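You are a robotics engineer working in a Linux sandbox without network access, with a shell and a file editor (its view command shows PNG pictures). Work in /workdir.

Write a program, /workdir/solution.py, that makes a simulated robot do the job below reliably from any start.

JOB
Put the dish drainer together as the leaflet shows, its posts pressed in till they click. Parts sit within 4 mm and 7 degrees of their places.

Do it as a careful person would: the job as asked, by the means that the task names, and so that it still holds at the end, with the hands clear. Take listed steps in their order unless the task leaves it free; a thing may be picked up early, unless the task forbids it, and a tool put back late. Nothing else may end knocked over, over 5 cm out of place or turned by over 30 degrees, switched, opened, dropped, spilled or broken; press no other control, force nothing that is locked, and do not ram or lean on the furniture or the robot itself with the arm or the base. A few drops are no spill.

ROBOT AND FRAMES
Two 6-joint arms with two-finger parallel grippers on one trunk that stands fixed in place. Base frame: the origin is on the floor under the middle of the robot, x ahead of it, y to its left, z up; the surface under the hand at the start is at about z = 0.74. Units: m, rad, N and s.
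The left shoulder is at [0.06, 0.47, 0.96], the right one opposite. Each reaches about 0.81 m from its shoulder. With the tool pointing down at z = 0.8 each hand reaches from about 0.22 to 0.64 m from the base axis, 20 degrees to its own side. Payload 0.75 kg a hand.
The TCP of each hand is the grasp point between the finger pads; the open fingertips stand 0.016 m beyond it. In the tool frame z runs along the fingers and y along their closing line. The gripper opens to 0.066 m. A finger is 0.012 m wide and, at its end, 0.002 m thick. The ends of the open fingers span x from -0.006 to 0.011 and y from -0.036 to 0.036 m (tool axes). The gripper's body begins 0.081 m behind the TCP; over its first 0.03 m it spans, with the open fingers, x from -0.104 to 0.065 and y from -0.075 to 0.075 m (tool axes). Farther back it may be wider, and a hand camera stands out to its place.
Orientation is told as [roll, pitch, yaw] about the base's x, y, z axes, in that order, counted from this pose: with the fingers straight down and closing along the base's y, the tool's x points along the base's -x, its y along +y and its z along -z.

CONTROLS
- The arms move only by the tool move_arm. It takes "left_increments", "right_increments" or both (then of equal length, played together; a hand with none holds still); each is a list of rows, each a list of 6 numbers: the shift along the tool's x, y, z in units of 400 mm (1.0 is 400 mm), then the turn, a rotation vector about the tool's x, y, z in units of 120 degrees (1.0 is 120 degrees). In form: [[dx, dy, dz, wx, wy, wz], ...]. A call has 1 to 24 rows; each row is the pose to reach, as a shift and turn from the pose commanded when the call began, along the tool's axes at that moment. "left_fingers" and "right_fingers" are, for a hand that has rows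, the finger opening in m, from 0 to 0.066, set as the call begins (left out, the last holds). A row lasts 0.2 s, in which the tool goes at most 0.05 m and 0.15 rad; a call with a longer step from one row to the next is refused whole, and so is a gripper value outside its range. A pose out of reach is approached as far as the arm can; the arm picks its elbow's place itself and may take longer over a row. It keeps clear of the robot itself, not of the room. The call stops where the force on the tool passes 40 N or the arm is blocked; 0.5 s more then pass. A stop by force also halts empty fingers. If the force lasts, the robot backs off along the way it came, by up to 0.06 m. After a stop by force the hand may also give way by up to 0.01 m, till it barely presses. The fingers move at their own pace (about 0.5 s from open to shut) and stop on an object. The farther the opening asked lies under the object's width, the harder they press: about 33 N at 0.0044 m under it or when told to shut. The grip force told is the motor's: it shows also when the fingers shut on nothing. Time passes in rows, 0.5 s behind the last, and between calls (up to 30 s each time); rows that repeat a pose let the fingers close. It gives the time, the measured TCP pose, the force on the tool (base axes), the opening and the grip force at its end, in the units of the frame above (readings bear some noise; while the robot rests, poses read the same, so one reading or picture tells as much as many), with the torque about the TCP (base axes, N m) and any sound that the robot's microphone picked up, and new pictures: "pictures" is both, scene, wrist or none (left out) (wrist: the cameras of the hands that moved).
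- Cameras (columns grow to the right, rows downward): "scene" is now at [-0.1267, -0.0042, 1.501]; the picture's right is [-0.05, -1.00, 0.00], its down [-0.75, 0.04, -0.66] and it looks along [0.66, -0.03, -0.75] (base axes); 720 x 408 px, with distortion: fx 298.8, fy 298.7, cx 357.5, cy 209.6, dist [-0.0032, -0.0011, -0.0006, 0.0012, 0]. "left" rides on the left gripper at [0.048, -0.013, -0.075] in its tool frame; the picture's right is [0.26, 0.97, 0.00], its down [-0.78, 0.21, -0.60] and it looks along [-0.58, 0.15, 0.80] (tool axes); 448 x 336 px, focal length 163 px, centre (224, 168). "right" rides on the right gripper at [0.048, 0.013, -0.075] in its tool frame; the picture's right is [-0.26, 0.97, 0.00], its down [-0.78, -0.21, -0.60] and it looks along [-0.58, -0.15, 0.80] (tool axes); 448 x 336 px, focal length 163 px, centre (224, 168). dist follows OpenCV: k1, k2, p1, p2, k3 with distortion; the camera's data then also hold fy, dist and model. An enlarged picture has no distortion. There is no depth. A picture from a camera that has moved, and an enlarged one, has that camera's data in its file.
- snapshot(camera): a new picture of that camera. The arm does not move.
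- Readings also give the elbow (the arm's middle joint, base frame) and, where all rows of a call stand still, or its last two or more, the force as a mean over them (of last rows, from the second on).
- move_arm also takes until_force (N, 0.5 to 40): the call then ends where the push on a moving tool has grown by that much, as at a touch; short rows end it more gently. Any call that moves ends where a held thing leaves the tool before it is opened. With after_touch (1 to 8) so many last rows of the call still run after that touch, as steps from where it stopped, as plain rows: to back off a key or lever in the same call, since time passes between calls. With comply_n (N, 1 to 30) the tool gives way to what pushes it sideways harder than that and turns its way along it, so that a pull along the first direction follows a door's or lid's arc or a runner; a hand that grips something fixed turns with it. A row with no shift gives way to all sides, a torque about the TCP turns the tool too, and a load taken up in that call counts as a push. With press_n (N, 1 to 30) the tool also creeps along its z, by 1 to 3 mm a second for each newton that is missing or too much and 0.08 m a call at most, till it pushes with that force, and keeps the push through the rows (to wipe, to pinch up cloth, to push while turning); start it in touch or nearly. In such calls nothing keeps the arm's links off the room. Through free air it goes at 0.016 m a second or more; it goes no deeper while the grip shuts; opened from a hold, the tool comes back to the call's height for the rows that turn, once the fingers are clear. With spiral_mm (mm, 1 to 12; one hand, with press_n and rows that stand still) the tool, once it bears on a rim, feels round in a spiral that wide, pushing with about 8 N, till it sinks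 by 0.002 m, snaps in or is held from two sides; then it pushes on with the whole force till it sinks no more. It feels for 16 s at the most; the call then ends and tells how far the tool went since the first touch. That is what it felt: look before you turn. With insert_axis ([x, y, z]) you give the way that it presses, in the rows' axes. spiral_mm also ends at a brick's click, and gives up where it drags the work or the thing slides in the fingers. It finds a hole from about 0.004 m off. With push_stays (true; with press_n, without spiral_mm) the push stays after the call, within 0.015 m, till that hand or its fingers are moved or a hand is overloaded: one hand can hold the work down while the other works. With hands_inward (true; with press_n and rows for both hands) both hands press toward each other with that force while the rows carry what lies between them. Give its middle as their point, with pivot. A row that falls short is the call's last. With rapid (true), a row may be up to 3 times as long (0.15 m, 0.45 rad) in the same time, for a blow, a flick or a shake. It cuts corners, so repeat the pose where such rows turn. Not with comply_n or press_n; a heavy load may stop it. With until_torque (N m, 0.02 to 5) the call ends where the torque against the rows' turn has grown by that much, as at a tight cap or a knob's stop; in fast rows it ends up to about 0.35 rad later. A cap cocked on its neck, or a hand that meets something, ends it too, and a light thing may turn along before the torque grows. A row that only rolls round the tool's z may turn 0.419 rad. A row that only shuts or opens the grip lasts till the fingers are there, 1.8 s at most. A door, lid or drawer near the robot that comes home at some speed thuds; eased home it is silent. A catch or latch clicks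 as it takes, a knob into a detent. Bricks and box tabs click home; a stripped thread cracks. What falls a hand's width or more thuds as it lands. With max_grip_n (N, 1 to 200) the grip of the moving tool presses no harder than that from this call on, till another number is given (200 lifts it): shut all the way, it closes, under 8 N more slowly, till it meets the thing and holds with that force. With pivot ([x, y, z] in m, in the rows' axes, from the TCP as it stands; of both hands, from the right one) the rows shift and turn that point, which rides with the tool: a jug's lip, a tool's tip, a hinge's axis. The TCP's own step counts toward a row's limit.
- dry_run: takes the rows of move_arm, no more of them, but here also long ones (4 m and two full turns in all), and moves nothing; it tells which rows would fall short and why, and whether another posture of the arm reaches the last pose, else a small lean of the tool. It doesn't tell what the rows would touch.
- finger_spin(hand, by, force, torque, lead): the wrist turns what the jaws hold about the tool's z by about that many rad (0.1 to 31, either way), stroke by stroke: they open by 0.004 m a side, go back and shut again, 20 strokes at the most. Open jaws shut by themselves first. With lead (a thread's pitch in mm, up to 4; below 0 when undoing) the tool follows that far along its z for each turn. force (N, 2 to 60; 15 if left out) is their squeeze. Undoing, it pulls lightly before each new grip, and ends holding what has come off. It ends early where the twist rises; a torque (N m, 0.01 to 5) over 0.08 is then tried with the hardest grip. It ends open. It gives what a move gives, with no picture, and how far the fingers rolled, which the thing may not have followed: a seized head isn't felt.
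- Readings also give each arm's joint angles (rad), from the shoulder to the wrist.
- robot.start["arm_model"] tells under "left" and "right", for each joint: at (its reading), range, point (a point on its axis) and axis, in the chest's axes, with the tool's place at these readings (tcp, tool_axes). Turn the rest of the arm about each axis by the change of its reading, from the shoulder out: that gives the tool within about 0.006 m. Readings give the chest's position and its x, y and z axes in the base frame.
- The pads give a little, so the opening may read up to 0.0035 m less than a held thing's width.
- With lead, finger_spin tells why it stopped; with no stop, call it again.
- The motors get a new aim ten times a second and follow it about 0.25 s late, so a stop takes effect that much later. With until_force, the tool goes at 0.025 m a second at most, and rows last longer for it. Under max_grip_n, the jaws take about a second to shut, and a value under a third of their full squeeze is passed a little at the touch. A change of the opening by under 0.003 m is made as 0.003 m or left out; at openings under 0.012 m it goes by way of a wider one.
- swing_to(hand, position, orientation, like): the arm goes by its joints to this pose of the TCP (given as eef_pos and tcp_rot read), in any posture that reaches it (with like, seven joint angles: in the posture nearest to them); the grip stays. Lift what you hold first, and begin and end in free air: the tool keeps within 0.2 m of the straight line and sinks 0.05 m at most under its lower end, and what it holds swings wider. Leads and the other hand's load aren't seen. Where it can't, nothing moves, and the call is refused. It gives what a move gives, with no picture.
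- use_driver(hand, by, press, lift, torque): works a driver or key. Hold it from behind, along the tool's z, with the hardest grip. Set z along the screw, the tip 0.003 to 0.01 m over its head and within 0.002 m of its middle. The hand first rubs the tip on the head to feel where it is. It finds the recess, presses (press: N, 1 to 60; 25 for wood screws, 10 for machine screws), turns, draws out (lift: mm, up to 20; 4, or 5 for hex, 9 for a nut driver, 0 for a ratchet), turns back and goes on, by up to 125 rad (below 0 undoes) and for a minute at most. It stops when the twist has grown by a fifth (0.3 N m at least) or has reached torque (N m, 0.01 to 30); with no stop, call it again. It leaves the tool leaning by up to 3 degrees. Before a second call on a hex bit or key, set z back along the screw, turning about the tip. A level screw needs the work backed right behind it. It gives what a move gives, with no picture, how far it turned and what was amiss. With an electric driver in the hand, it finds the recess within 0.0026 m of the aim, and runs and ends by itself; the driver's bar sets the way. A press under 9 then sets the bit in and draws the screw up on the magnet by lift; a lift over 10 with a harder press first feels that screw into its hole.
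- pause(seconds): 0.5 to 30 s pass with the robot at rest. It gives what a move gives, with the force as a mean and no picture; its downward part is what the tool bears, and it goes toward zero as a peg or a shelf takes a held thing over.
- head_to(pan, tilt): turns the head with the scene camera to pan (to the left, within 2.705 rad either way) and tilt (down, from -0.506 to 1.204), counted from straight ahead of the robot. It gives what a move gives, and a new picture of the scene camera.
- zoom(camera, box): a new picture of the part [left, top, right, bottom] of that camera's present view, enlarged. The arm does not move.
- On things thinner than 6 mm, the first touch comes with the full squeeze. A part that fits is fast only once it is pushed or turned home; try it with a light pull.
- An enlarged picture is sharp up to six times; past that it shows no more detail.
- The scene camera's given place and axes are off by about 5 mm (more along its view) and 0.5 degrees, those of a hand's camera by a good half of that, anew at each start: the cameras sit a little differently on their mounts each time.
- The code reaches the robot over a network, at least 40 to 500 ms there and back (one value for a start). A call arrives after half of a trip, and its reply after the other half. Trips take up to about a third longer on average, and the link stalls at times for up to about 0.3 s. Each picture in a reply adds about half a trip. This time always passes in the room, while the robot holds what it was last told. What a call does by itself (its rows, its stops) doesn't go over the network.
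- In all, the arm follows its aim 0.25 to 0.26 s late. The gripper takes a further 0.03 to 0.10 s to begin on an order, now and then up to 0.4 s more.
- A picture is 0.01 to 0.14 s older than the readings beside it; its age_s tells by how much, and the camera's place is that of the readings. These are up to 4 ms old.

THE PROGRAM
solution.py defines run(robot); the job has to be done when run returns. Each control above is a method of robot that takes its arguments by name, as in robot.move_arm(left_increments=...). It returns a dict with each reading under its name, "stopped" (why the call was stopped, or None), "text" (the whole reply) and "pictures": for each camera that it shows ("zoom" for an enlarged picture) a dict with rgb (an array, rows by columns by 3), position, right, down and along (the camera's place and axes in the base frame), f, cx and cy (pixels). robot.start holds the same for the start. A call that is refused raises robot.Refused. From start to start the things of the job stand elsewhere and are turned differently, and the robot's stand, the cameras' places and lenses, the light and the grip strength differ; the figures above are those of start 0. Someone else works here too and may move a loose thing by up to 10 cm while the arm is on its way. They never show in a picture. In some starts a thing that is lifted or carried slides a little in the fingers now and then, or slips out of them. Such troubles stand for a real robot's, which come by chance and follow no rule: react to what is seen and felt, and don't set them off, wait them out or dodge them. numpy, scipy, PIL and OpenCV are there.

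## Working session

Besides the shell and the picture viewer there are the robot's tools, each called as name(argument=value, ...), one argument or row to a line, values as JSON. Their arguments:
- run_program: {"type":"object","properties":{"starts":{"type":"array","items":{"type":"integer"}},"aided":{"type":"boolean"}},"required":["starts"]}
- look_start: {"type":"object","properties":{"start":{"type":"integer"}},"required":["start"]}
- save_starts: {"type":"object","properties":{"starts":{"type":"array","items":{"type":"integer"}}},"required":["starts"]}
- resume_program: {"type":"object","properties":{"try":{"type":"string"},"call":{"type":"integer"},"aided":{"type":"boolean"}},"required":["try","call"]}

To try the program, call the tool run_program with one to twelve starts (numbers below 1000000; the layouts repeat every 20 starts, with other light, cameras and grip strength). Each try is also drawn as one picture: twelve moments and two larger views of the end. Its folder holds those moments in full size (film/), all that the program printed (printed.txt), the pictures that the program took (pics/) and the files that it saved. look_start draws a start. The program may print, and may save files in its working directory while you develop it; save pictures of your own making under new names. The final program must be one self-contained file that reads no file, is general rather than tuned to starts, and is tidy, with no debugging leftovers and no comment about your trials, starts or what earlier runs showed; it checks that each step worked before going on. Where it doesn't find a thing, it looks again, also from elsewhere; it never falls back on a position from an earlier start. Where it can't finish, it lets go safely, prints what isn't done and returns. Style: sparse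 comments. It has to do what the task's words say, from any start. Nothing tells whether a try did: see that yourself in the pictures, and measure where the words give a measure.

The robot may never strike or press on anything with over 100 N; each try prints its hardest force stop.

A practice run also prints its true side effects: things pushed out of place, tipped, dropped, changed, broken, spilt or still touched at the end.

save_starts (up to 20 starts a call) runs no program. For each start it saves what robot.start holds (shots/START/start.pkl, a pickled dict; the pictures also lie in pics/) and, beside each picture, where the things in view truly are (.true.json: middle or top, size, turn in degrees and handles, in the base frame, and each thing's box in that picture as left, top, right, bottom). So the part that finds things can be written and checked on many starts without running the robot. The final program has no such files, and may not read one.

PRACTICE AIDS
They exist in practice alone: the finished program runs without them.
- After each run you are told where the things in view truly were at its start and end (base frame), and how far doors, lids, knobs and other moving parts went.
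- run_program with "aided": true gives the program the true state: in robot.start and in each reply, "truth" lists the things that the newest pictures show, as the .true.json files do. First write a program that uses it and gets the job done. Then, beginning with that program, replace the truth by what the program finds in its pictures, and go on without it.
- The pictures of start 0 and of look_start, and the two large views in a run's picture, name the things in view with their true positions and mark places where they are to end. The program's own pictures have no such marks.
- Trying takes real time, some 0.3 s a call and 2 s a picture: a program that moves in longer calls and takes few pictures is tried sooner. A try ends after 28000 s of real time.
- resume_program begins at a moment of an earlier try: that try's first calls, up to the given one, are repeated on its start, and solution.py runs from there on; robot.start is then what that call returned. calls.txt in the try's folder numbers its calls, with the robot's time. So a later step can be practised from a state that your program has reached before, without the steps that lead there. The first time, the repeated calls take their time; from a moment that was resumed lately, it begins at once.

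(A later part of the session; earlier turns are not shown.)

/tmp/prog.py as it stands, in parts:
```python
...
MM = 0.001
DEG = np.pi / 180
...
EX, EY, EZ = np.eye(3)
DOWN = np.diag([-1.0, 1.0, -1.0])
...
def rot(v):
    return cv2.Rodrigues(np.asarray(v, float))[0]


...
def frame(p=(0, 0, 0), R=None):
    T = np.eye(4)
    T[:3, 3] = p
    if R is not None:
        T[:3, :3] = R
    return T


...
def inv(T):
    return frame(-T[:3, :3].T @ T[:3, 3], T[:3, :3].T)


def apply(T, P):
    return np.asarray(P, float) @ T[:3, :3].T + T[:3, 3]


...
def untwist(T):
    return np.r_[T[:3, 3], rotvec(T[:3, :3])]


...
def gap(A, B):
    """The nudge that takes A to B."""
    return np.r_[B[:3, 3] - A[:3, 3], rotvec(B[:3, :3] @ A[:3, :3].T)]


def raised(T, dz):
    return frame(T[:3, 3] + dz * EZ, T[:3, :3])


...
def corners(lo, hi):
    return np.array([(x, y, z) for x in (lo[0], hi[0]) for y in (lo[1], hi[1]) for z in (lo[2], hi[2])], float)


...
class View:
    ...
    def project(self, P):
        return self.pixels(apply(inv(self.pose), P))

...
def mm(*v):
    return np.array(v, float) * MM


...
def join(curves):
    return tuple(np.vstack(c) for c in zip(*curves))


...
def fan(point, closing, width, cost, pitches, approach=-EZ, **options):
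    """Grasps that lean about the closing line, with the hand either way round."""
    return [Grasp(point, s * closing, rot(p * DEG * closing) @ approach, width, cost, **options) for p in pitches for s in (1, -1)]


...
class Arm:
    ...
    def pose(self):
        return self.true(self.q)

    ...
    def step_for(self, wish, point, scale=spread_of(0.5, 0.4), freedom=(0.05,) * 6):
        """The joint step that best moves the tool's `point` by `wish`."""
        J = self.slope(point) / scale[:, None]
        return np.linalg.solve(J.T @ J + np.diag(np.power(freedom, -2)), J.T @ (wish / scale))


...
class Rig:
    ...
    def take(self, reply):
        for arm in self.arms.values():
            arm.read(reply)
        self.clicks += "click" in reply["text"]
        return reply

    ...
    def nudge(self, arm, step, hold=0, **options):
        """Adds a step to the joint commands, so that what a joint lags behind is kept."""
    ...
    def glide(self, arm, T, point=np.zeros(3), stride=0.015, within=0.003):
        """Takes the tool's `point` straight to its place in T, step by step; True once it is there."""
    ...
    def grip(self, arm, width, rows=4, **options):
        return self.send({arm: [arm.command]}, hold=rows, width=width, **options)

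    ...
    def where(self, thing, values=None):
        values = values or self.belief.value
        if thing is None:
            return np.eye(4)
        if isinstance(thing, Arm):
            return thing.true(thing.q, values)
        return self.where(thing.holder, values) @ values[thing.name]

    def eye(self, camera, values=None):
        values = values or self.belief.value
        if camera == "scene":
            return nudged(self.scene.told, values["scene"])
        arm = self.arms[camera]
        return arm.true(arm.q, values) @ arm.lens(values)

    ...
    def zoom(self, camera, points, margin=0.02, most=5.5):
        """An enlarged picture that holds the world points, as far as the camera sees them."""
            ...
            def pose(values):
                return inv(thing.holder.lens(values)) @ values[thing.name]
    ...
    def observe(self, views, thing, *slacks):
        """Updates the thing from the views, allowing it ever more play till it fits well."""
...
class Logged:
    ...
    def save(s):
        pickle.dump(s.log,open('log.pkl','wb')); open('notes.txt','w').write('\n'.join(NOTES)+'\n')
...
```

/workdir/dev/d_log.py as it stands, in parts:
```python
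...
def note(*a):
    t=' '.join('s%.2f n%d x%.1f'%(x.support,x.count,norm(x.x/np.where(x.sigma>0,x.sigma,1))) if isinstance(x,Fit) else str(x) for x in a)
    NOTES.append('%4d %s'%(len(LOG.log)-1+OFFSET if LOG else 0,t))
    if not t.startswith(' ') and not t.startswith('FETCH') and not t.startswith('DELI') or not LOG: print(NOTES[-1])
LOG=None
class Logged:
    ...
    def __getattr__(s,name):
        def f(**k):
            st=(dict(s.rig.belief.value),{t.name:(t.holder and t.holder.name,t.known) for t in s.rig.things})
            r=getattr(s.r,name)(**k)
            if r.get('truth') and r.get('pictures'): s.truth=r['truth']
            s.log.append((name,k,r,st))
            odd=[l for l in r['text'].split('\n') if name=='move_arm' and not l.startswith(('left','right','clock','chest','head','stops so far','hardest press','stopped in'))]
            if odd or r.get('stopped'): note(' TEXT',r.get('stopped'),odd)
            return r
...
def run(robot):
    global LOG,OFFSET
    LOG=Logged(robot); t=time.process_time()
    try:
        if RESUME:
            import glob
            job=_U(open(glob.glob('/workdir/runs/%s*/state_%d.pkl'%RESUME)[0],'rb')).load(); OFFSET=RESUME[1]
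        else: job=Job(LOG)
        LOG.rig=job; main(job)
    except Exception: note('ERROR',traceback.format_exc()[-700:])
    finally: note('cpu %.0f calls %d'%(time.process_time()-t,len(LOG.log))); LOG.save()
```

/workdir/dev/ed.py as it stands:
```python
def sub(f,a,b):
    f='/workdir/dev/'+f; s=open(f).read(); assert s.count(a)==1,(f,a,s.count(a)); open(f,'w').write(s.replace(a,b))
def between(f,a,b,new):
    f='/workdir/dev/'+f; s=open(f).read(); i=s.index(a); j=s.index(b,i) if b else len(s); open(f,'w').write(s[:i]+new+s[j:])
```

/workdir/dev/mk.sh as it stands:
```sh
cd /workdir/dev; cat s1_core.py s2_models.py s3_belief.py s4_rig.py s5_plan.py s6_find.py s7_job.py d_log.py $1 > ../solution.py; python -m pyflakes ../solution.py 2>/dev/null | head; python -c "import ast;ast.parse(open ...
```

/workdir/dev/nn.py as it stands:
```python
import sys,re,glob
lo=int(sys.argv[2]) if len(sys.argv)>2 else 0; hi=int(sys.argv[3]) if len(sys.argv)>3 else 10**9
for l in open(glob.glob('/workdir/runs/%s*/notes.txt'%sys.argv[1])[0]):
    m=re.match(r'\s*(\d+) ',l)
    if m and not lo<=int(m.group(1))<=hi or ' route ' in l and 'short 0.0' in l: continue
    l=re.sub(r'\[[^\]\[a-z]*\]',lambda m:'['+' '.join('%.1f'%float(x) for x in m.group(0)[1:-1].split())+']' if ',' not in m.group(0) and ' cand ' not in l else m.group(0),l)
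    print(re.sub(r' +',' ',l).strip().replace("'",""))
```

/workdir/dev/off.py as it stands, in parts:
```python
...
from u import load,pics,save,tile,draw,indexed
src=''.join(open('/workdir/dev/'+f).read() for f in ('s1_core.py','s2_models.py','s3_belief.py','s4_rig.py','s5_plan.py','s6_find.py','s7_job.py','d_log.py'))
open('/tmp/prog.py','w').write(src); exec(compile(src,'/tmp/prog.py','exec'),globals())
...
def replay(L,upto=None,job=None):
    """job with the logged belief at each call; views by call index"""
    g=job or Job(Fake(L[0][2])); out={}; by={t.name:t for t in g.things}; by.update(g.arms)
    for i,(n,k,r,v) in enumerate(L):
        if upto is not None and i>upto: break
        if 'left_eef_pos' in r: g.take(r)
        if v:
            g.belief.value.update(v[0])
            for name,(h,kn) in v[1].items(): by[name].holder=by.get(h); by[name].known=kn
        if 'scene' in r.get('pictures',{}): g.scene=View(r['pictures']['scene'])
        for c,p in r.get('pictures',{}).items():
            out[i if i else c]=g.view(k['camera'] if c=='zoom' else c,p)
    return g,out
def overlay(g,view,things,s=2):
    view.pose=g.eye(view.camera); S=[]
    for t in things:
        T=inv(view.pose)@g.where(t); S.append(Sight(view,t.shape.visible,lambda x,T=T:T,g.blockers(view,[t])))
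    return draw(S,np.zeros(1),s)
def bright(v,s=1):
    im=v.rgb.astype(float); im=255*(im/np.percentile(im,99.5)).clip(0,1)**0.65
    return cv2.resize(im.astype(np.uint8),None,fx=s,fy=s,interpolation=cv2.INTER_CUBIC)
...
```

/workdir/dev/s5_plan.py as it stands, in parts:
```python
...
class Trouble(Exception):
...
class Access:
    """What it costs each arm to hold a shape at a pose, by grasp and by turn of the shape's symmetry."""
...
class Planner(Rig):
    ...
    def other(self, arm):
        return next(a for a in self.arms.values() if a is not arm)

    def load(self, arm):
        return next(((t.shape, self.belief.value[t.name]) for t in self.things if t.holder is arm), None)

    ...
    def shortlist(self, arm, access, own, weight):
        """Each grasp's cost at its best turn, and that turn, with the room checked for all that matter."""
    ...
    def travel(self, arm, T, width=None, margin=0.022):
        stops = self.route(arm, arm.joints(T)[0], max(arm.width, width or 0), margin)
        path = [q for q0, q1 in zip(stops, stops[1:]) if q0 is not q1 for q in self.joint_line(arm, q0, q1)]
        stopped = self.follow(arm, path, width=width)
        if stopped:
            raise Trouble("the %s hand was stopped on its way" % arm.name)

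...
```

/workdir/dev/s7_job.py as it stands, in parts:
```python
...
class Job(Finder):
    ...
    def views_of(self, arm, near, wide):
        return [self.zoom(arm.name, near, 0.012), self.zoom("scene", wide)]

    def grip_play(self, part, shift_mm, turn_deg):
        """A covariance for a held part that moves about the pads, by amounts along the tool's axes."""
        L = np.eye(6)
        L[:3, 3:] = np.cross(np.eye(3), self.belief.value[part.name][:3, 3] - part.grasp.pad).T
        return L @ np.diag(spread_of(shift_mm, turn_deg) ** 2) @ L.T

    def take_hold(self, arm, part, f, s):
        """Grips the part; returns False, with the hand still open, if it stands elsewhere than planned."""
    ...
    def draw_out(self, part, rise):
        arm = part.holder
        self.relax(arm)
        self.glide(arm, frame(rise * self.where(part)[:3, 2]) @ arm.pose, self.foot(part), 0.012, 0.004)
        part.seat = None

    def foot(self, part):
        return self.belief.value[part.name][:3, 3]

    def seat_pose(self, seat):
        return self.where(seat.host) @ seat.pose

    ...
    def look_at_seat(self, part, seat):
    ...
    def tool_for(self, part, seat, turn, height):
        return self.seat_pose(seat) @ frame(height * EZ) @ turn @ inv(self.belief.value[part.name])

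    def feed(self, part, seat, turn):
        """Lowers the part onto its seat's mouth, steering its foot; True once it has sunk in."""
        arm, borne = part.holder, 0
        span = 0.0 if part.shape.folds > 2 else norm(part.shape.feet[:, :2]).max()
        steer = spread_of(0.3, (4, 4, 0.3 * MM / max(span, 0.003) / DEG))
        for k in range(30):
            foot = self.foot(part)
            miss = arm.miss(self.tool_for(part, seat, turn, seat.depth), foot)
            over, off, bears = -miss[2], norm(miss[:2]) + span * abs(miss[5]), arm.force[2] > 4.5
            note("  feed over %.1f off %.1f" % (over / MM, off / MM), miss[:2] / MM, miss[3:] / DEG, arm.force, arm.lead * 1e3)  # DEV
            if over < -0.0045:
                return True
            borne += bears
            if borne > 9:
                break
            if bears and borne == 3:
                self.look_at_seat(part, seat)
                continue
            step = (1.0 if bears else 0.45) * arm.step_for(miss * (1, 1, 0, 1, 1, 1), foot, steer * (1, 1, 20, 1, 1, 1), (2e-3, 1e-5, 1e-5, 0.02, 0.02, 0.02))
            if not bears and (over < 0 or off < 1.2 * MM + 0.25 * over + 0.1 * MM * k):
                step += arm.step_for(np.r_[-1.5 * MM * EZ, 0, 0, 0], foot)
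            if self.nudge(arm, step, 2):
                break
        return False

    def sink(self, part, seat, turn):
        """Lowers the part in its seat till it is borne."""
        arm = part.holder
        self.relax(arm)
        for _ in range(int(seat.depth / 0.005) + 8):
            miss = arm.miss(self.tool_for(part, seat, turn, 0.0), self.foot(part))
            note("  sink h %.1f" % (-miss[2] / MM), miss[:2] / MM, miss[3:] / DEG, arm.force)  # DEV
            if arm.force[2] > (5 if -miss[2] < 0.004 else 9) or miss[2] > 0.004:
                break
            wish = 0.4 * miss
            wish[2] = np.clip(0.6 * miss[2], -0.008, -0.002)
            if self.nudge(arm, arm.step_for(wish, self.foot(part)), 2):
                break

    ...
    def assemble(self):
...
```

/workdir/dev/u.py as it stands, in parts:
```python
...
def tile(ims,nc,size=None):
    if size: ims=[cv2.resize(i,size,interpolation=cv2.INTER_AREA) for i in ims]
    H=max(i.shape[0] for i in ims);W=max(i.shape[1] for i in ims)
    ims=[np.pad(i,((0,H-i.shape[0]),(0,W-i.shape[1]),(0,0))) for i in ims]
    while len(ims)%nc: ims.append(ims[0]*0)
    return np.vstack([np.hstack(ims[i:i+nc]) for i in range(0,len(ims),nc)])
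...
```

```bash
cd /workdir; python dev/nn.py 016 32 | cut -c1-150
```

```text
32 FETCH hoop 1 left [0.08 inf] lean 12 [0.0 -2.1 89.5]
36 see hoop board [scene] 0 s0.75 n301 x0.6
36 see hoop 1 [left, scene] 0 s0.72 n260 x1.4
43 grip 3.0 [0.1 0.1 -1.1] [-0.1 -0.2 -0.0]
52 see base [left, scene, right] 0 s0.83 n1297 x1.8
52 see hoop 1 [left, scene, right] 0 s0.71 n338 x2.0
52 standing [1.7 40.0 1.2]
54 feed over 8.7 off 0.9 [-0.7 -0.2] [-0.1 0.2 0.3] [0.6 -0.3 0.6] [2.6 11.1 -1.8 3.0 1.7 6.2]
55 feed over 5.9 off 1.1 [0.2 -0.8] [-0.2 0.0 -0.3] [-1.4 1.9 0.6] [2.0 9.1 -2.3 4.0 -0.4 -2.1]
56 feed over 2.8 off 1.4 [0.8 -1.1] [-0.4 -0.0 -0.1] [-1.2 1.9 0.7] [0.9 5.7 -1.3 5.3 -2.6 -2.1]
57 feed over 1.3 off 0.6 [0.5 -0.4] [-0.3 -0.0 0.0] [-0.7 1.1 0.7] [1.2 6.6 -0.5 3.9 -2.6 0.1]
58 feed over -1.4 off 0.8 [0.8 -0.2] [-0.4 -0.1 0.0] [-3.1 4.6 0.0] [1.1 2.7 3.8 2.6 -5.9 1.6]
59 feed over -4.2 off 0.6 [0.6 0.0] [-0.4 -0.1 0.0] [-1.6 2.6 0.4] [1.0 4.1 4.9 1.9 -4.9 1.6]
60 feed over -6.5 off 0.7 [0.6 -0.2] [-0.5 -0.1 0.1] [-0.1 0.2 0.9] [1.1 6.7 2.7 1.7 -3.1 3.1]
63 see base [left, scene, right] 0 s0.82 n1088 x1.2
63 see hoop 1 [left, scene, right] 0 s0.40 n297 x1.1
63 see hoop 1 [left, scene, right] 1 s0.71 n328 x2.3
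63 standing [15.3 14.7 10.9]
69 see base [left, scene, right] 0 s0.82 n1182 x1.3
69 see hoop 1 [left, scene, right] 0 s0.69 n325 x3.9
69 standing [19.6 30.2 14.0]
76 feed over 7.4 off 0.9 [0.6 -0.6] [-0.2 -0.2 -0.0] [1.2 -1.3 -2.9] [-1.7 -37.3 5.2 1.5 -10.1 0.1]
77 feed over 3.7 off 1.2 [-0.9 -0.7] [-0.2 0.0 0.1] [-3.1 4.5 -0.1] [-0.4 3.0 4.3 3.8 -4.7 1.7]
78 feed over 2.1 off 1.8 [-1.8 0.2] [-0.1 0.1 -0.0] [0.4 -0.3 1.0] [-0.6 4.7 7.5 7.6 -3.2 -1.2]
79 feed over -1.7 off 0.6 [0.3 -0.6] [-0.3 -0.3 -0.0] [0.0 -1.2 1.0] [-0.8 4.3 5.9 5.2 -3.6 -0.5]
80 feed over -4.4 off 0.8 [0.4 -0.7] [-0.3 -0.3 -0.0] [0.7 -0.2 0.9] [-0.9 5.9 3.6 5.8 -1.2 -1.3]
81 feed over -7.2 off 1.6 [0.8 -1.3] [-0.4 -0.4 -0.0] [0.6 -0.8 1.1] [-0.5 5.7 1.9 4.8 -1.9 -0.3]
84 see base [left, scene, right] 0 s0.81 n1054 x1.2
84 see hoop 1 [left, scene, right] 0 s0.44 n293 x1.6
84 see hoop 1 [left, scene, right] 1 s0.48 n291 x1.8
84 see hoop 1 [left, scene, right] 2 s0.70 n328 x1.4
84 standing [20.8 15.0 13.2]
90 see base [left, scene, right] 0 s0.82 n1143 x1.5
90 see hoop 1 [left, scene, right] 0 s0.66 n328 x2.4
90 standing [18.5 26.3 11.1]
93 feed over 9.3 off 1.0 [-0.2 0.5] [-0.5 0.1 -0.6] [1.2 -0.4 1.7] [-4.8 8.4 6.2 12.5 -8.2 -15.8]
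94 feed over 6.5 off 0.7 [-0.4 -0.5] [-0.6 0.1 -0.1] [-0.7 0.8 0.8] [-2.4 7.3 3.8 6.6 -5.8 -4.2]
95 feed over 5.8 off 0.8 [-0.6 -0.5] [-0.7 0.1 -0.0] [-0.2 -0.1 1.0] [-2.2 7.7 6.4 8.5 -9.6 -4.7]
96 feed over 3.7 off 1.0 [-0.7 -0.7] [-0.7 0.1 -0.0] [0.0 -0.1 0.9] [-1.8 7.3 4.8 10.1 -7.5 -5.1]
97 feed over 2.3 off 1.1 [-0.8 -0.7] [-0.8 0.1 -0.1] [-0.6 0.9 1.2] [-2.1 6.3 7.4 14.5 -10.7 -8.4]
98 feed over 1.2 off 1.2 [-1.1 -0.2] [-0.6 0.2 -0.0] [0.9 -0.7 1.1] [-1.5 8.2 5.3 13.9 -6.2 -6.6]
99 feed over -1.6 off 1.4 [1.1 0.8] [-0.4 -0.4 -0.0] [-0.8 1.6 1.9] [-1.4 4.8 7.5 3.2 -8.5 -1.1]
100 feed over -2.6 off 0.5 [0.4 0.2] [-0.5 -0.3 -0.0] [0.3 0.2 1.6] [-0.9 8.3 6.9 3.5 -8.9 -1.5]
101 feed over -3.6 off 0.3 [-0.2 0.1] [-0.5 -0.1 -0.1] [0.3 0.4 2.8] [-0.9 9.6 5.9 5.4 -7.2 -4.7]
102 feed over -7.4 off 0.3 [0.1 -0.2] [-0.6 -0.3 -0.1] [-0.1 -0.2 1.0] [-0.8 4.9 7.3 5.2 -7.0 -5.2]
105 see base [left, scene, right] 0 s0.79 n1010 x0.9
105 see hoop 1 [left, scene, right] 0 s0.71 n301 x1.1
105 standing [0.3 10.6 0.5]
106 sink h 10.2 [0.5 -0.1] [-0.4 -0.2 -0.1] [-0.4 -0.6 0.7]
107 sink h 3.7 [-0.0 0.1] [-0.4 -0.1 -0.2] [0.4 -0.6 1.3]
108 sink h -0.8 [-0.7 0.8] [-0.3 -0.0 -0.3] [0.6 -0.1 4.5]
109 sink h -0.7 [-1.3 3.3] [0.3 0.4 -0.2] [1.2 -2.2 9.8]
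116 see hoop 1 [left, scene] 0 s0.71 n264 x2.2
116 PLACED hoop 1 2 [0.6 -0.6 0.1]
116 FETCH hoop 2 left [0.23 inf] lean 17 [0.9 -2.1 89.4]
120 see hoop board [scene] 0 s0.76 n305 x0.9
120 see hoop 2 [left, scene] 0 s0.78 n258 x0.8
127 grip 3.0 [0.1 0.6 -0.9] [-0.1 -0.1 0.3]
136 see base [left, scene, right] 0 s0.79 n1150 x1.4
136 see hoop 2 [left, scene, right] 0 s0.60 n313 x1.9
136 see hoop 2 [left, scene, right] 1 s0.61 n310 x1.3
136 see hoop 2 [left, scene, right] 2 s0.65 n309 x1.3
136 standing [2.1 44.3 1.2]
142 feed over 9.1 off 0.7 [0.6 -0.3] [0.1 0.1 -0.0] [0.2 -2.1 -1.8] [-2.8 -28.7 -6.3 12.8 -0.3 -9.5]
143 feed over 9.7 off 1.7 [1.3 0.9] [0.3 -0.1 -0.1] [-2.8 3.7 -0.2] [-3.0 10.0 -4.1 6.5 -4.6 -7.9]
144 feed over 8.2 off 1.3 [1.1 0.5] [0.2 -0.2 -0.0] [-2.0 2.1 0.4] [-1.4 8.1 -0.4 0.0 -9.3 -2.4]
145 feed over 6.5 off 1.1 [0.4 1.1] [0.3 -0.2 0.0] [-1.6 1.8 0.5] [-0.4 6.5 1.6 -4.0 -8.0 0.5]
146 feed over 4.6 off 1.4 [-1.3 -0.4] [-0.1 0.2 -0.1] [-1.4 1.8 0.8] [-1.9 5.5 2.8 8.7 -8.7 -8.7]
147 feed over 4.4 off 1.9 [-1.8 0.4] [0.1 0.3 -0.1] [-0.3 0.1 1.0] [-1.4 8.6 4.0 10.0 -7.6 -8.8]
148 feed over 0.1 off 0.7 [0.3 0.4] [-0.1 -0.2 0.3] [-2.3 2.6 -0.1] [-1.2 2.6 6.7 2.9 -9.1 0.9]
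149 feed over -1.5 off 0.5 [0.0 0.3] [-0.0 -0.2 0.3] [0.2 -0.6 1.1] [-0.1 8.2 3.8 0.4 -5.2 5.1]
150 feed over -4.7 off 0.9 [0.6 -0.5] [-0.2 -0.3 -0.1] [-0.8 1.0 0.5] [-1.4 5.6 2.7 4.3 -5.1 -4.1]
153 see base [left, scene, right] 0 s0.73 n971 x1.2
153 see hoop 2 [left, scene, right] 0 s0.41 n277 x1.7
153 see hoop 2 [left, scene, right] 1 s0.45 n270 x1.5
153 see hoop 2 [left, scene, right] 2 s0.40 n233 x1.3
153 ERROR ~^^^^^
File "solution.py", line 1845, in main
job.assemble()
~~~~~~~~~~~~^^
File "solution.py", line 1788, in assemble
(self.deliver if isinstance(part.holder, Arm) else self.fetch)(part, seat)
~~~~~~~~~~~~~~~~~~~~~~~~~~~~~~~~~~~~~~~~~~~~~~~~~~~~~~~~~~~~~~^^^^^^^^^^^^
File "solution.py", line 1767, in deliver
self.insert(part, seat, shape.turns[s])
~~~~~~~~~~~^^^^^^^^^^^^^^^^^^^^^^^^^^^^
File "solution.py", line 1702, in insert
self.look_at_seat(part, seat)
~~~~~~~~~~~~~~~~~^^^^^^^^^^^^
File "solution.py", line 1641, in look_at_seat
raise Trouble("the %s is not seen in the hand" % part.name)
<run_path>.Trouble: the hoop 2 is not seen in the hand

153 cpu 35 calls 154
```

```bash
cd /workdir/dev; python - <<'EOF'
from off import *
L=load('016'); ims=[]
for i in (50,51,52,61,62,63):
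    g,V=replay(L,i); j=next(k for k in range(i+1,len(L)) if L[k][0]!='zoom'); g.belief.value.update(L[j][3][0])
    by={t.name:t for t in g.things}; v=V[i]; v.pose=g.eye(v.camera)
    ts=[by['base'],by['hoop 1']]
    uv=v.project(apply(g.where(ts[-1]),np.vstack([ts[-1].shape.hull,mm((0,45,-25),(0,-45,-25))]))); lo=np.clip(uv.min(0)-20,0,None).astype(int); hi=np.minimum(uv.max(0)+20,(v.w,v.h)).astype(int)
    s=4; im=overlay(g,v,ts,s)[lo[1]*s:hi[1]*s,lo[0]*s:hi[0]*s]; k=min(1,780/im.shape[0],700/im.shape[1])
    ims.append(cv2.resize(im,None,fx=k,fy=k,interpolation=cv2.INTER_AREA))
H=max(i.shape[0] for i in ims); rows=[np.hstack([np.pad(i,((0,H-i.shape[0]),(0,0),(0,0))) for i in ims[k:k+3]]) for k in (0,3)]
save('v',tile(rows,1))
EOF
```

```text
(no output)
```

View /workdir/pics/v.png

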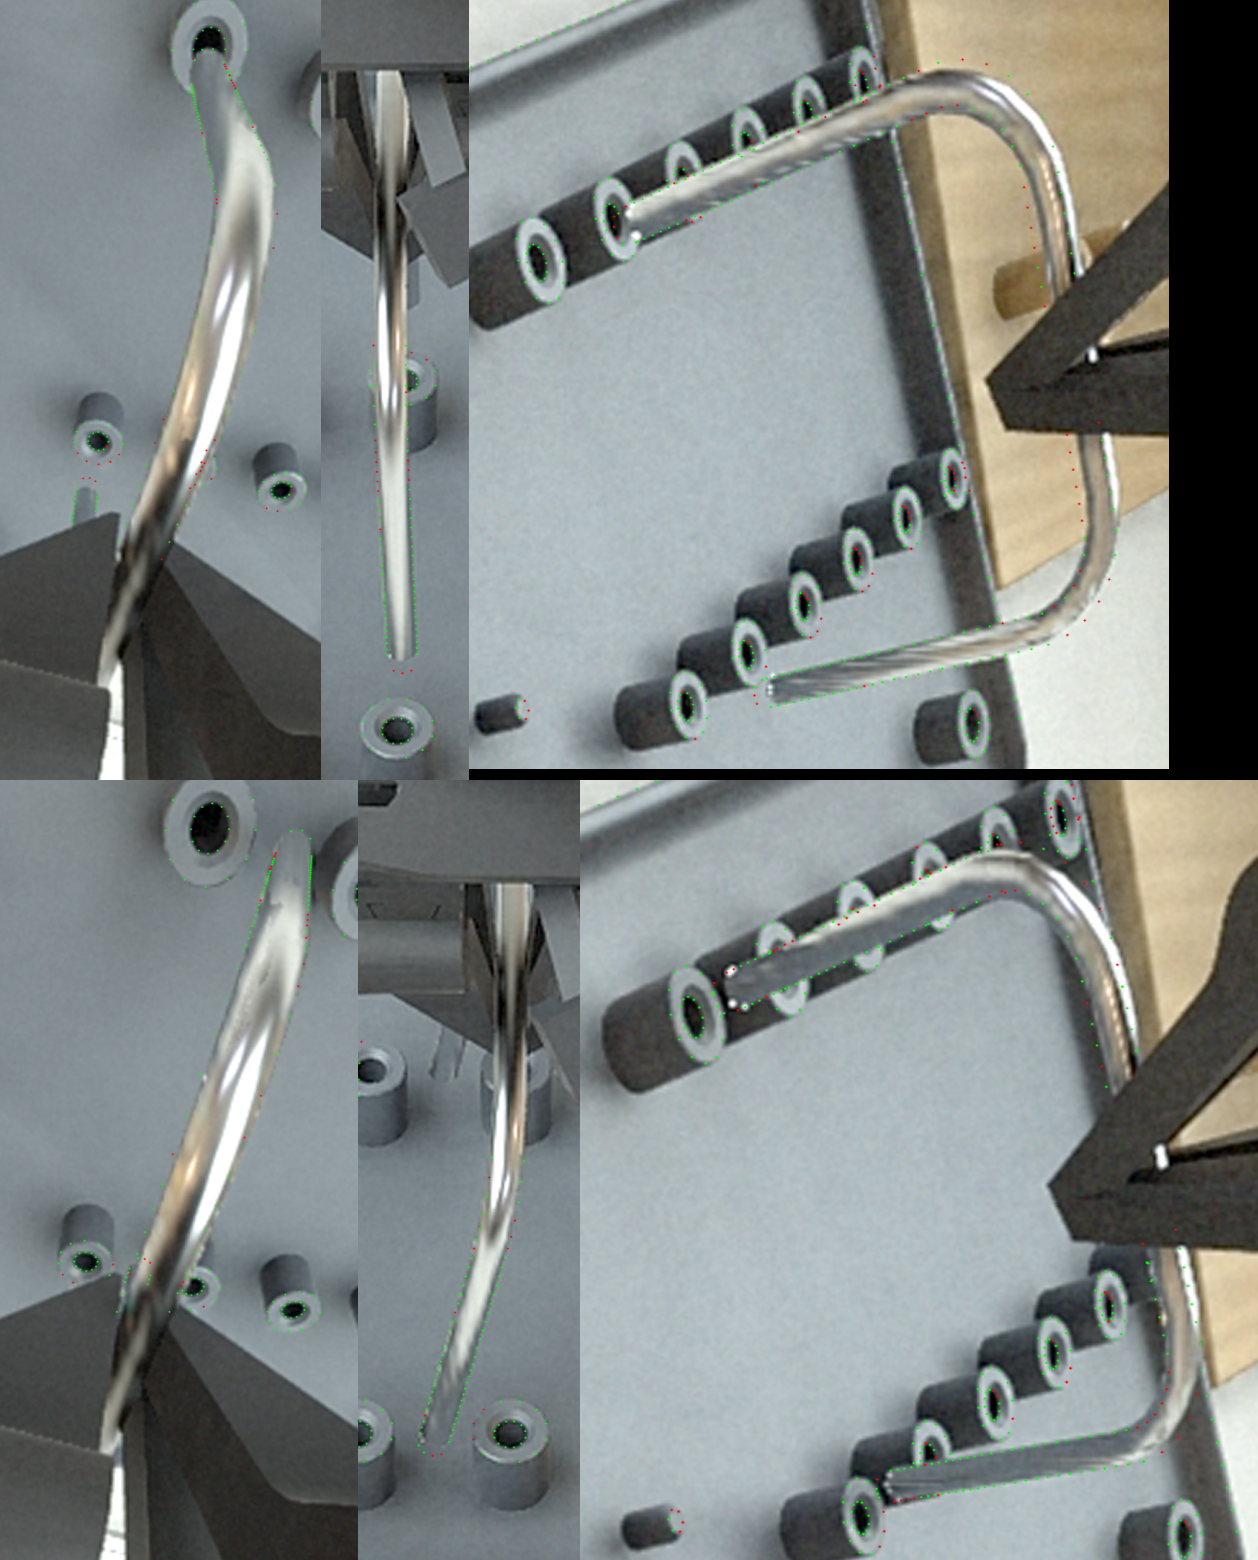

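```bash
cd /workdir/dev; ls ../runs/016_start14; python - <<'EOF'
from ed import *
sub('s7_job.py','''            if over < -0.0045:
''','''            self.film(part, seat)  # DEV
            if over < -0.0045:
''')
sub('s7_job.py','''    def sink(self''','''    def film(self, part, seat):  # DEV
        pass  # DEV

    def sink(self''')
EOF
cat > x6.py <<'EOF'

RESUME=('016',32)
def film(self,part,seat):
    P=apply(self.seat_pose(seat),corners(mm(-20,-55,10),mm(20,55,35)))
    self.zoom('scene',P); self.zoom(self.other(part.holder).name,P,0.005)
    self.n=getattr(self,'n',0)+1
Job.film=film
old=Job.feed
def feed(self,*a):
    r=old(self,*a); self.look_at_seat(*a[:2]); raise Trouble('end')
Job.feed=feed
def main(job):
    job.assemble()
EOF
sh mk.sh x6.py
```

```text
calls.txt
film
film.png
log.pkl
notes.txt
pics
printed.txt
solution.py
state_116.pkl
state_32.pkl
```

resume_program(
  try="016_start14",
  call=32,
)

```text
start 14: the program ran to its end; ended at 126 s after 39 calls; force stops 0; side effects: drainer hoop is still touched; picture: runs/017_start14/film.png
truly, at the start (base frame, m): drainer base middle [0.43, 0.015, 0.753], turned -90.0 degrees; plate hoop middle [0.393, 0.427, 0.794], turned -97.0 degrees; plate hoop middle [0.389, 0.391, 0.794], turned -97.0 degrees; plate hoop middle [0.384, 0.355, 0.794], turned -97.0 degrees; plate hoop middle [0.38, 0.319, 0.794], turned -97.0 degrees; plate hoop middle [0.376, 0.284, 0.794], turned -97.0 degrees; plate hoop middle [0.371, 0.248, 0.794], turned -97.0 degrees; teal cutlery cup middle [0.324, -0.407, 0.79], turned -102.0 degrees; cup divider middle [0.399, -0.217, 0.8], turned -89.0 degrees; cup divider middle [0.347, -0.218, 0.8], turned -89.0 degrees; yellow sponge dish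 middle [0.43, -0.308, 0.763], turned 8.0 degrees; teal glass post middle [0.504, -0.218, 0.807], turned -89.0 degrees; teal glass post middle [0.505, -0.274, 0.807], turned -89.0 degrees; teal glass post middle [0.506, -0.33, 0.807], turned -89.0 degrees; teal glass post middle [0.507, -0.386, 0.807], turned -89.0 degrees; hoop board middle [0.382, 0.337, 0.758], turned -97.0 degrees
truly, at the end (base frame, m): drainer base middle [0.43, 0.015, 0.753], turned -90.0 degrees; plate hoop middle [0.393, 0.427, 0.794], turned -97.0 degrees; plate hoop middle [0.389, 0.391, 0.794], turned -97.0 degrees; plate hoop middle [0.384, 0.355, 0.794], turned -97.0 degrees; plate hoop middle [0.38, 0.319, 0.794], turned -97.0 degrees; plate hoop middle [0.376, 0.284, 0.794], turned -97.0 degrees; plate hoop middle [0.397, -0.001, 0.809], turned 90.0 degrees; teal cutlery cup middle [0.324, -0.407, 0.79], turned -102.0 degrees; cup divider middle [0.399, -0.217, 0.8], turned -89.0 degrees; cup divider middle [0.347, -0.218, 0.8], turned -89.0 degrees; yellow sponge dish middle [0.43, -0.308, 0.763], turned 8.0 degrees; teal glass post middle [0.504, -0.218, 0.807], turned -89.0 degrees; teal glass post middle [0.505, -0.274, 0.807], turned -89.0 degrees; teal glass post middle [0.506, -0.33, 0.807], turned -89.0 degrees; teal glass post middle [0.507, -0.386, 0.807], turned -89.0 degrees; post board middle [0.421, -0.305, 0.754], turned -89.0 degrees
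  71 ERROR 58, in main
    job.assemble()
    ~~~~~~~~~~~~^^
  File "solution.py", line 1792, in assemble
    (self.deliver if isinstance(part.holder, Arm) else self.fetch)(part, seat)
    ~~~~~~~~~~~~~~~~~~~~~~~~~~~~~~~~~~~~~~~~~~~~~~~~~~~~~~~~~~~~~~^^^^^^^^^^^^
  File "solution.py", line 1771, in deliver
    self.insert(part, seat, shape.turns[s])
    ~~~~~~~~~~~^^^^^^^^^^^^^^^^^^^^^^^^^^^^
  File "solution.py", line 1705, in insert
    if self.feed(part, seat, turn):
       ~~~~~~~~~^^^^^^^^^^^^^^^^^^
  File "solution.py", line 1855, in feed
    r=old(self,*a); self.look_at_seat(*a[:2]); raise Trouble('end')
                                               ^^^^^^^^^^^^^^^^^^^^
<run_path>.Trouble: end

  71 cpu 3 calls 40
```

```bash
cd /workdir/dev; python nn.py 017 | head -24 | cut -c1-130; python - <<'EOF'
from off import *
L=load('017'); ims={'scene':[],'right':[]}
for i,(n,k,r,_) in enumerate(L):
    if n=='zoom' and i>21 and i<len(L)-3:
        im=bright(View(r['pictures']['zoom'])); 
        if k['camera']=='scene': im=im[:,220:500]
        im=im.copy(); cv2.putText(im,str(i+32),(5,20),0,.6,(255,255,0),2); ims[k['camera']].append(im)
a=tile(ims['scene'],6); b=tile(ims['right'],4)
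save('v',tile([a,b],1)); print(a.shape,b.shape)
EOF
```

```text
32 FETCH hoop 1 left [0.08 inf] lean 12 [0.0 -2.1 89.5]
36 see hoop board [scene] 0 s0.75 n301 x0.6
36 see hoop 1 [left, scene] 0 s0.70 n260 x1.3
43 grip 3.0 [-0.9 0.0 -1.4] [-0.2 -0.3 0.1]
52 see base [left, scene, right] 0 s0.82 n1290 x1.8
52 see hoop 1 [left, scene, right] 0 s0.70 n336 x2.3
52 standing [1.2 39.8 0.8]
54 feed over 8.5 off 0.5 [-0.5 0.1] [-0.2 -0.3 0.0] [0.4 -1.8 0.4] [4.0 1.6 15.9 -1.8 -14.7 4.3]
57 feed over 3.2 off 1.2 [0.7 -0.9] [-0.3 -0.4 -0.0] [0.8 -1.0 1.0] [3.2 6.9 3.3 -0.2 -4.1 0.2]
60 feed over 0.8 off 1.2 [0.5 -1.1] [-0.4 -0.4 0.1] [-0.4 0.9 0.8] [3.1 4.6 4.8 0.6 -6.1 1.7]
63 feed over -2.9 off 1.4 [1.2 -0.6] [-0.4 -0.5 0.0] [-1.5 2.4 0.9] [2.1 2.3 6.5 -0.3 -6.9 0.9]
66 feed over -4.6 off 0.9 [0.7 0.4] [-0.3 -0.4 0.1] [-0.3 -0.1 0.9] [1.8 6.7 6.1 -1.0 -4.4 0.8]
71 see base [left, scene, right] 0 s0.82 n1073 x1.3
71 see hoop 1 [left, scene, right] 0 s0.46 n307 x1.5
71 see hoop 1 [left, scene, right] 1 s0.70 n344 x2.7
71 standing [17.4 17.6 11.2]
71 ERROR 58, in main
job.assemble()
~~~~~~~~~~~~^^
File "solution.py", line 1792, in assemble
(self.deliver if isinstance(part.holder, Arm) else self.fetch)(part, seat)
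~~~~~~~~~~~~~~~~~~~~~~~~~~~~~~~~~~~~~~~~~~~~~~~~~~~~~~~~~~~~~~^^^^^^^^^^^^
File "solution.py", line 1771, in deliver
self.insert(part, seat, shape.turns[s])
(411, 1680, 3) (672, 1792, 3)Traceback (most recent call last):
  File "/workdir/dev/nn.py", line 6, in <module>
    l=re.sub(r'\[[^\]\[a-z]*\]',lambda m:'['+' '.join('%.1f'%float(x) for x in m.group(0)[1:-1].split())+']' if ',' not in m.group(0) and ' cand ' not in l else m.group(0),l)
    return _compile(pattern, flags).sub(repl, string, count)
           ~~~~~~~~~~~~~~~~~~~~~~~~~~~~^^^^^^^^^^^^^^^^^^^^^
  File "/workdir/dev/nn.py", line 6, in <lambda>
    l=re.sub(r'\[[^\]\[a-z]*\]',lambda m:'['+' '.join('%.1f'%float(x) for x in m.group(0)[1:-1].split())+']' if ',' not in m.group(0) and ' cand ' not in l else m.group(0),l)
                                             ~~~~~~~~^^^^^^^^^^^^^^^^^^^^^^^^^^^^^^^^^^^^^^^^^^^^^^^^^^^
  File "/workdir/dev/nn.py", line 6, in <genexpr>
    l=re.sub(r'\[[^\]\[a-z]*\]',lambda m:'['+' '.join('%.1f'%float(x) for x in m.group(0)[1:-1].split())+']' if ',' not in m.group(0) and ' cand ' not in l else m.group(0),l)
                                                             ~~~~~^^^
ValueError: could not convert string to float: ':2'
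```

View /workdir/pics/v.png

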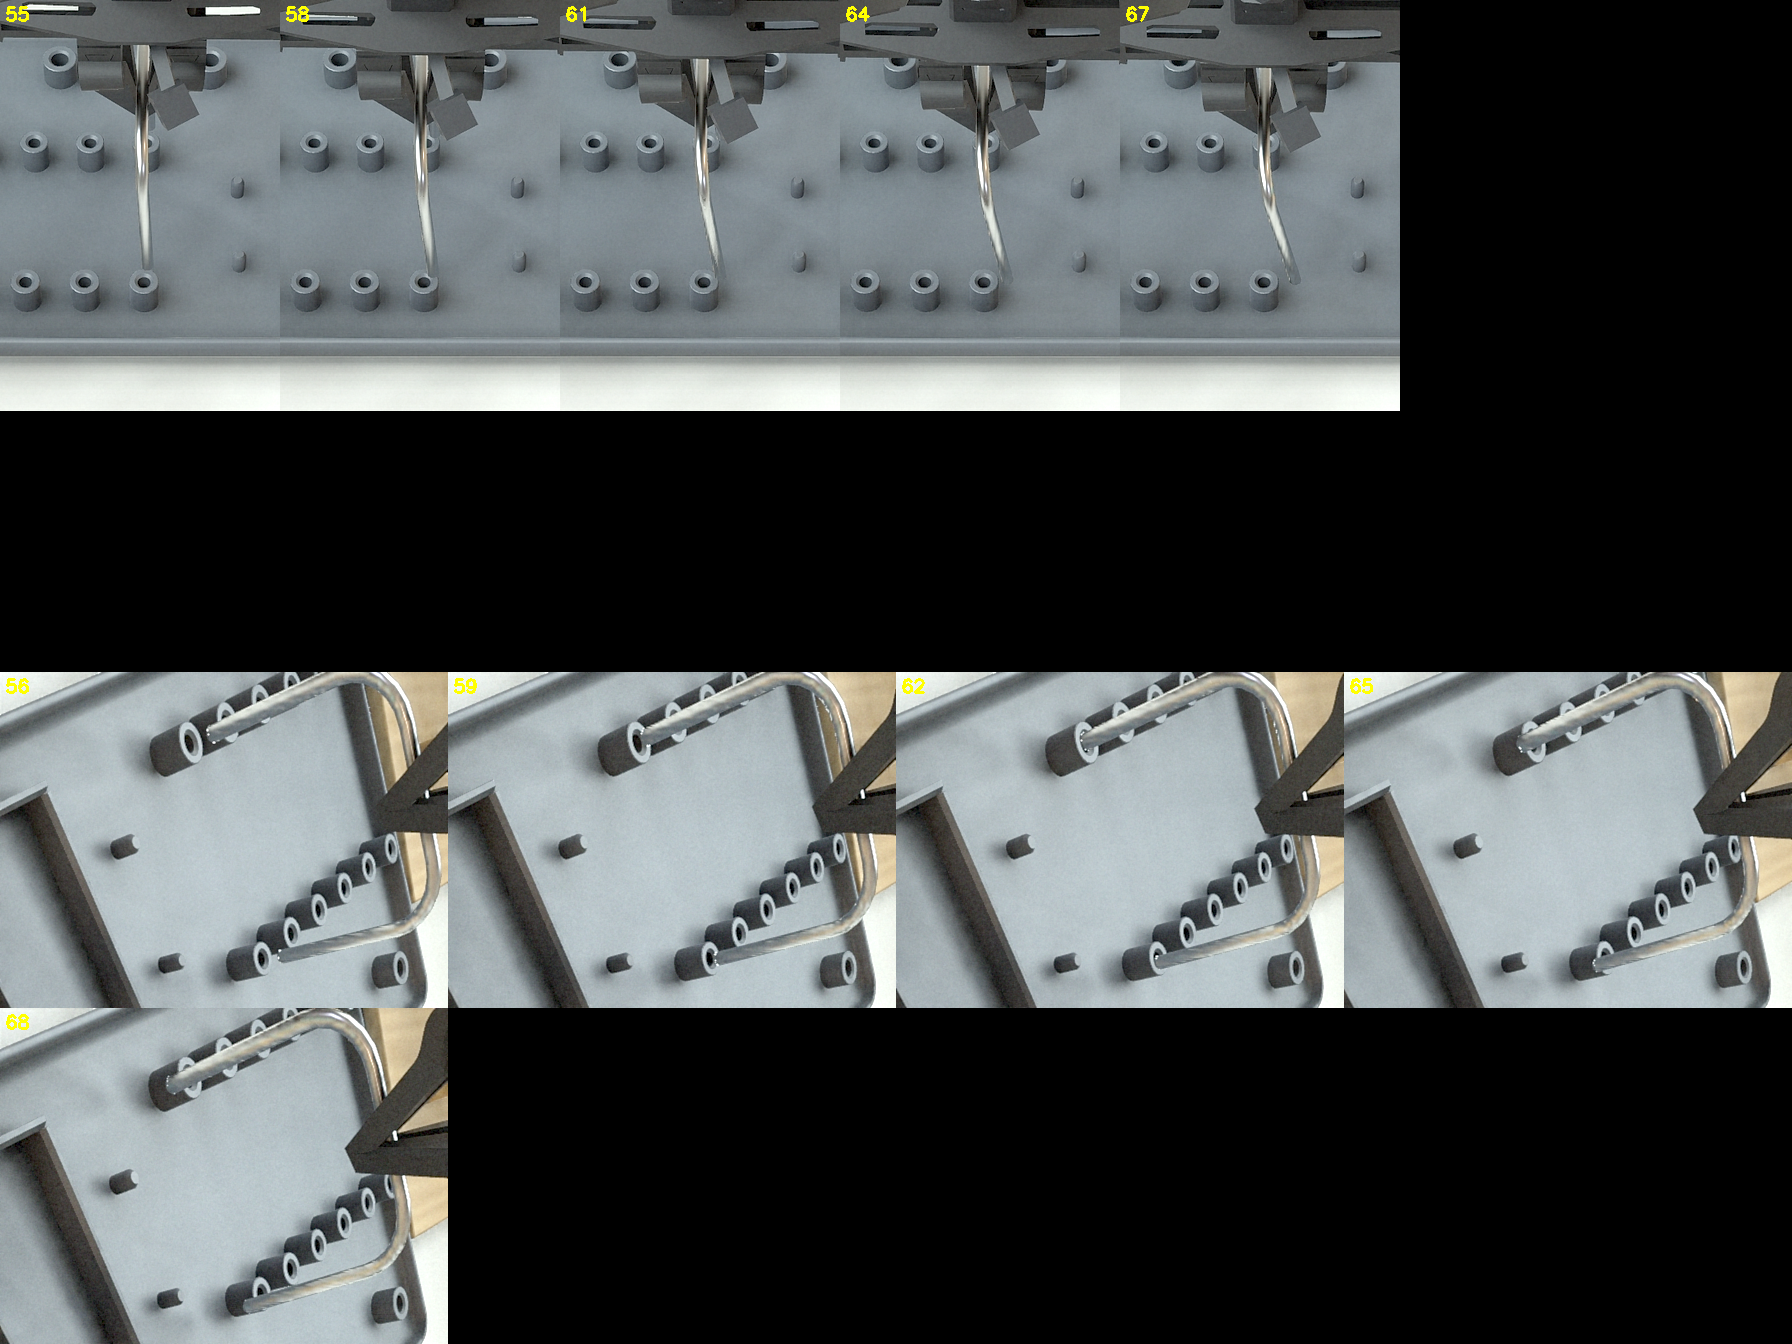

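```bash
cd /workdir/dev; sed -i "s/if ',' not in m.group(0) and/if ',' not in m.group(0) and ':' not in m.group(0) and/" nn.py; python - <<'EOF'
from ed import *
sub('d_log.py',"note('ERROR',traceback.format_exc()[-700:])","note('ERROR',' | '.join(l.strip() for l in traceback.format_exc().split('\\n') if l.startswith('  File') or not l.startswith(' '))[-300:])")
from off import *
L=load('017')
print([(i+32,round(r['clock'],1),r['left_grip_width'],r['left_grasp_force']) for i,(n,k,r,_) in enumerate(L) if n=='move_arm' and i>9])
EOF
cat > x6.py <<'EOF'

RESUME=('016',32)
def insert(self,part,seat,turn):
    arm=part.holder
    def look(tag):
        self.look_at_seat(part,seat)
        D=untwist(part.grasp.pose@self.belief.value[part.name]@inv(part.shape.turns[0]))
        H=self.belief.value[part.name]
        note('LOOK',tag,'t %.1f'%LOG.log[-1][2].get('clock',0),apply(H,mm(0,0,85))/MM,gap(inv(part.grasp.pose),H)[3:]/DEG,arm.width/MM)
    self.travel(arm,self.tool_for(part,seat,turn,seat.depth+.03))
    look('high')
    for k in range(2):
        self.robot.pause(seconds=6); look('pause')
    for k in range(2):
        for j in range(4): self.nudge(arm,arm.step_for(np.r_[-1.5*MM*EZ,0,0,0],self.foot(part)),2)
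        look('nudged')
    self.glide(arm,self.tool_for(part,seat,turn,seat.depth+.007),self.foot(part),.008,.002); look('low')
    for k in range(2):
        self.robot.pause(seconds=4); look('pause')
    raise Trouble('end')
Job.insert=insert
def main(job):
    job.assemble()
EOF
sh mk.sh x6.py
```

```text
[(42, 96.5, 0.0216, 0.1), (43, 98.5, 0.003, 24.0), (44, 99.6, 0.003, 24.1), (45, 101.0, 0.003, 23.7), (46, 102.4, 0.003, 24.1), (47, 103.9, 0.003, 23.5), (48, 109.5, 0.0027, 24.4), (49, 114.2, 0.0027, 24.5), (53, 116.8, 0.0024, 24.6), (54, 117.9, 0.0024, 23.7), (57, 119.7, 0.0024, 23.9), (60, 121.4, 0.0024, 24.7), (63, 123.3, 0.0024, 23.9), (66, 125.0, 0.0024, 24.0)]
```

resume_program(
  try="016_start14",
  call=32,
)

```text
start 14: the program ran to its end; ended at 179 s after 65 calls; force stops 0; side effects: drainer hoop is still touched; picture: runs/018_start14/film.png
truly, at the start (base frame, m): drainer base middle [0.43, 0.015, 0.753], turned -90.0 degrees; plate hoop middle [0.393, 0.427, 0.794], turned -97.0 degrees; plate hoop middle [0.389, 0.391, 0.794], turned -97.0 degrees; plate hoop middle [0.384, 0.355, 0.794], turned -97.0 degrees; plate hoop middle [0.38, 0.319, 0.794], turned -97.0 degrees; plate hoop middle [0.376, 0.284, 0.794], turned -97.0 degrees; plate hoop middle [0.371, 0.248, 0.794], turned -97.0 degrees; teal cutlery cup middle [0.324, -0.407, 0.79], turned -102.0 degrees; cup divider middle [0.399, -0.217, 0.8], turned -89.0 degrees; cup divider middle [0.347, -0.218, 0.8], turned -89.0 degrees; yellow sponge dish middle [0.43, -0.308, 0.763], turned 8.0 degrees; teal glass post middle [0.504, -0.218, 0.807], turned -89.0 degrees; teal glass post middle [0.505, -0.274, 0.807], turned -89.0 degrees; teal glass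 post middle [0.506, -0.33, 0.807], turned -89.0 degrees; teal glass post middle [0.507, -0.386, 0.807], turned -89.0 degrees; hoop board middle [0.382, 0.337, 0.758], turned -97.0 degrees
truly, at the end (base frame, m): drainer base middle [0.43, 0.015, 0.753], turned -90.0 degrees; plate hoop middle [0.393, 0.427, 0.794], turned -97.0 degrees; plate hoop middle [0.389, 0.391, 0.794], turned -97.0 degrees; plate hoop middle [0.384, 0.355, 0.794], turned -97.0 degrees; plate hoop middle [0.38, 0.319, 0.794], turned -97.0 degrees; plate hoop middle [0.376, 0.284, 0.794], turned -97.0 degrees; plate hoop middle [0.398, 0.006, 0.816], turned 89.0 degrees; teal cutlery cup middle [0.324, -0.407, 0.79], turned -102.0 degrees; cup divider middle [0.399, -0.217, 0.8], turned -89.0 degrees; cup divider middle [0.347, -0.218, 0.8], turned -89.0 degrees; yellow sponge dish middle [0.43, -0.308, 0.763], turned 8.0 degrees; teal glass post middle [0.504, -0.218, 0.807], turned -89.0 degrees; teal glass post middle [0.505, -0.274, 0.807], turned -89.0 degrees; teal glass post middle [0.506, -0.33, 0.807], turned -89.0 degrees; teal glass post middle [0.507, -0.386, 0.807], turned -89.0 degrees; post board middle [0.421, -0.305, 0.754], turned -89.0 degrees
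  52 LOOK high t 0.0 [1.14 0.53 0.58] [ -39.26  -26.33 -173.25] 2.4
  56 LOOK pause t 0.0 [1.36 0.27 0.27] [ -38.8   -41.07 -170.78] 2.4
  60 LOOK pause t 0.0 [ 1.12 -0.44  1.68] [ -37.67  -52.49 -167.45] 2.4
  67 LOOK nudged t 0.0 [ 0.97 -0.14 -3.31] [ -37.06  -56.21 -166.88] 1.9
  74 LOOK nudged t 0.0 [ 1.06 -0.02 -3.62] [ -36.83  -55.84 -167.05] 1.9
  89 LOOK low t 0.0 [ 1.36 -0.13 -2.82] [ 36.16  56.26 167.01] 1.9
  93 LOOK pause t 0.0 [ 0.73 -0.09 -0.43] [ 36.    56.8  166.27] 1.9
  97 LOOK pause t 0.0 [ 0.67 -0.06 -0.33] [ 35.89  56.44 166.28] 1.9
  97 ERROR Traceback (most recent call last): | File "solution.py", line 1843, in run | File "solution.py", line 1868, in main | File "solution.py", line 1792, in assemble | File "solution.py", line 1771, in deliver | File "solution.py", line 1865, in insert | <run_path>.Trouble: end | 
  97 cpu 10 calls 66
```

```bash
cd /workdir/dev; cat > x6.py <<'EOF'

RESUME=('016',32)
def main(job):
    arm=job.arms['left']; shape=job.hoops[0].shape
    V=[('corner41',(0,41,76),0,0,200),('corner44',(0,44,74),0,0,200),('corner45deg',(0,40,80),0,30,200),('roll24',(0,0,85),24,0,200),('soft',(0,0,85),0,0,8),('deep',(0,0,73),0,0,200)]
    for part,(tag,p,roll,pitch,force) in zip(job.hoops,V):
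        R=rot(roll*DEG*EY); shape.grasps=fan(p,R@EX,6,0,[pitch,-pitch],R@-EZ)
        acc=Access(job,part,job.where(part),.04); c=job.shortlist(arm,acc,np.zeros(4),1.)
        if not c: note('NONE',tag); continue
        _,f,s=c[0]; job.grip(arm,arm.width,1,max_grip_n=force)
        job.take_hold(arm,part,f,s); job.grip(arm,0.,4); job.draw_out(part,.04)
        job.travel(arm,raised(arm.pose,.07)); t0=LOG.log[-1][2]['clock']; out=[]
        for k in range(4):
            r=job.take(job.robot.pause(seconds=.5 if k==0 else 9))
            own=apply(job.where(part),shape.hull)
            job.observe(job.views_of(arm,own,own),part,job.grip_play(part,(1,.3,1),3),job.grip_play(part,(3,.5,3),(12,6,6)))
            H=job.belief.value[part.name]
            out.append('t%.0f w%.1f f%.0f roll %.1f pitch %.1f yaw %.1f'%(r['clock']-t0,arm.width/MM,r['left_grasp_force'],np.arcsin(H[1,2])/DEG,np.arcsin(H[0,2])/DEG,np.arcsin(H[1,1])/DEG))
        note(tag,' | '.join(out))
        job.travel(arm,frame((.27,.46,.95),DOWN)); job.grip(arm,.04); part.known=False; part.holder=None
EOF
sh mk.sh x6.py
```

```text
(no output)
```

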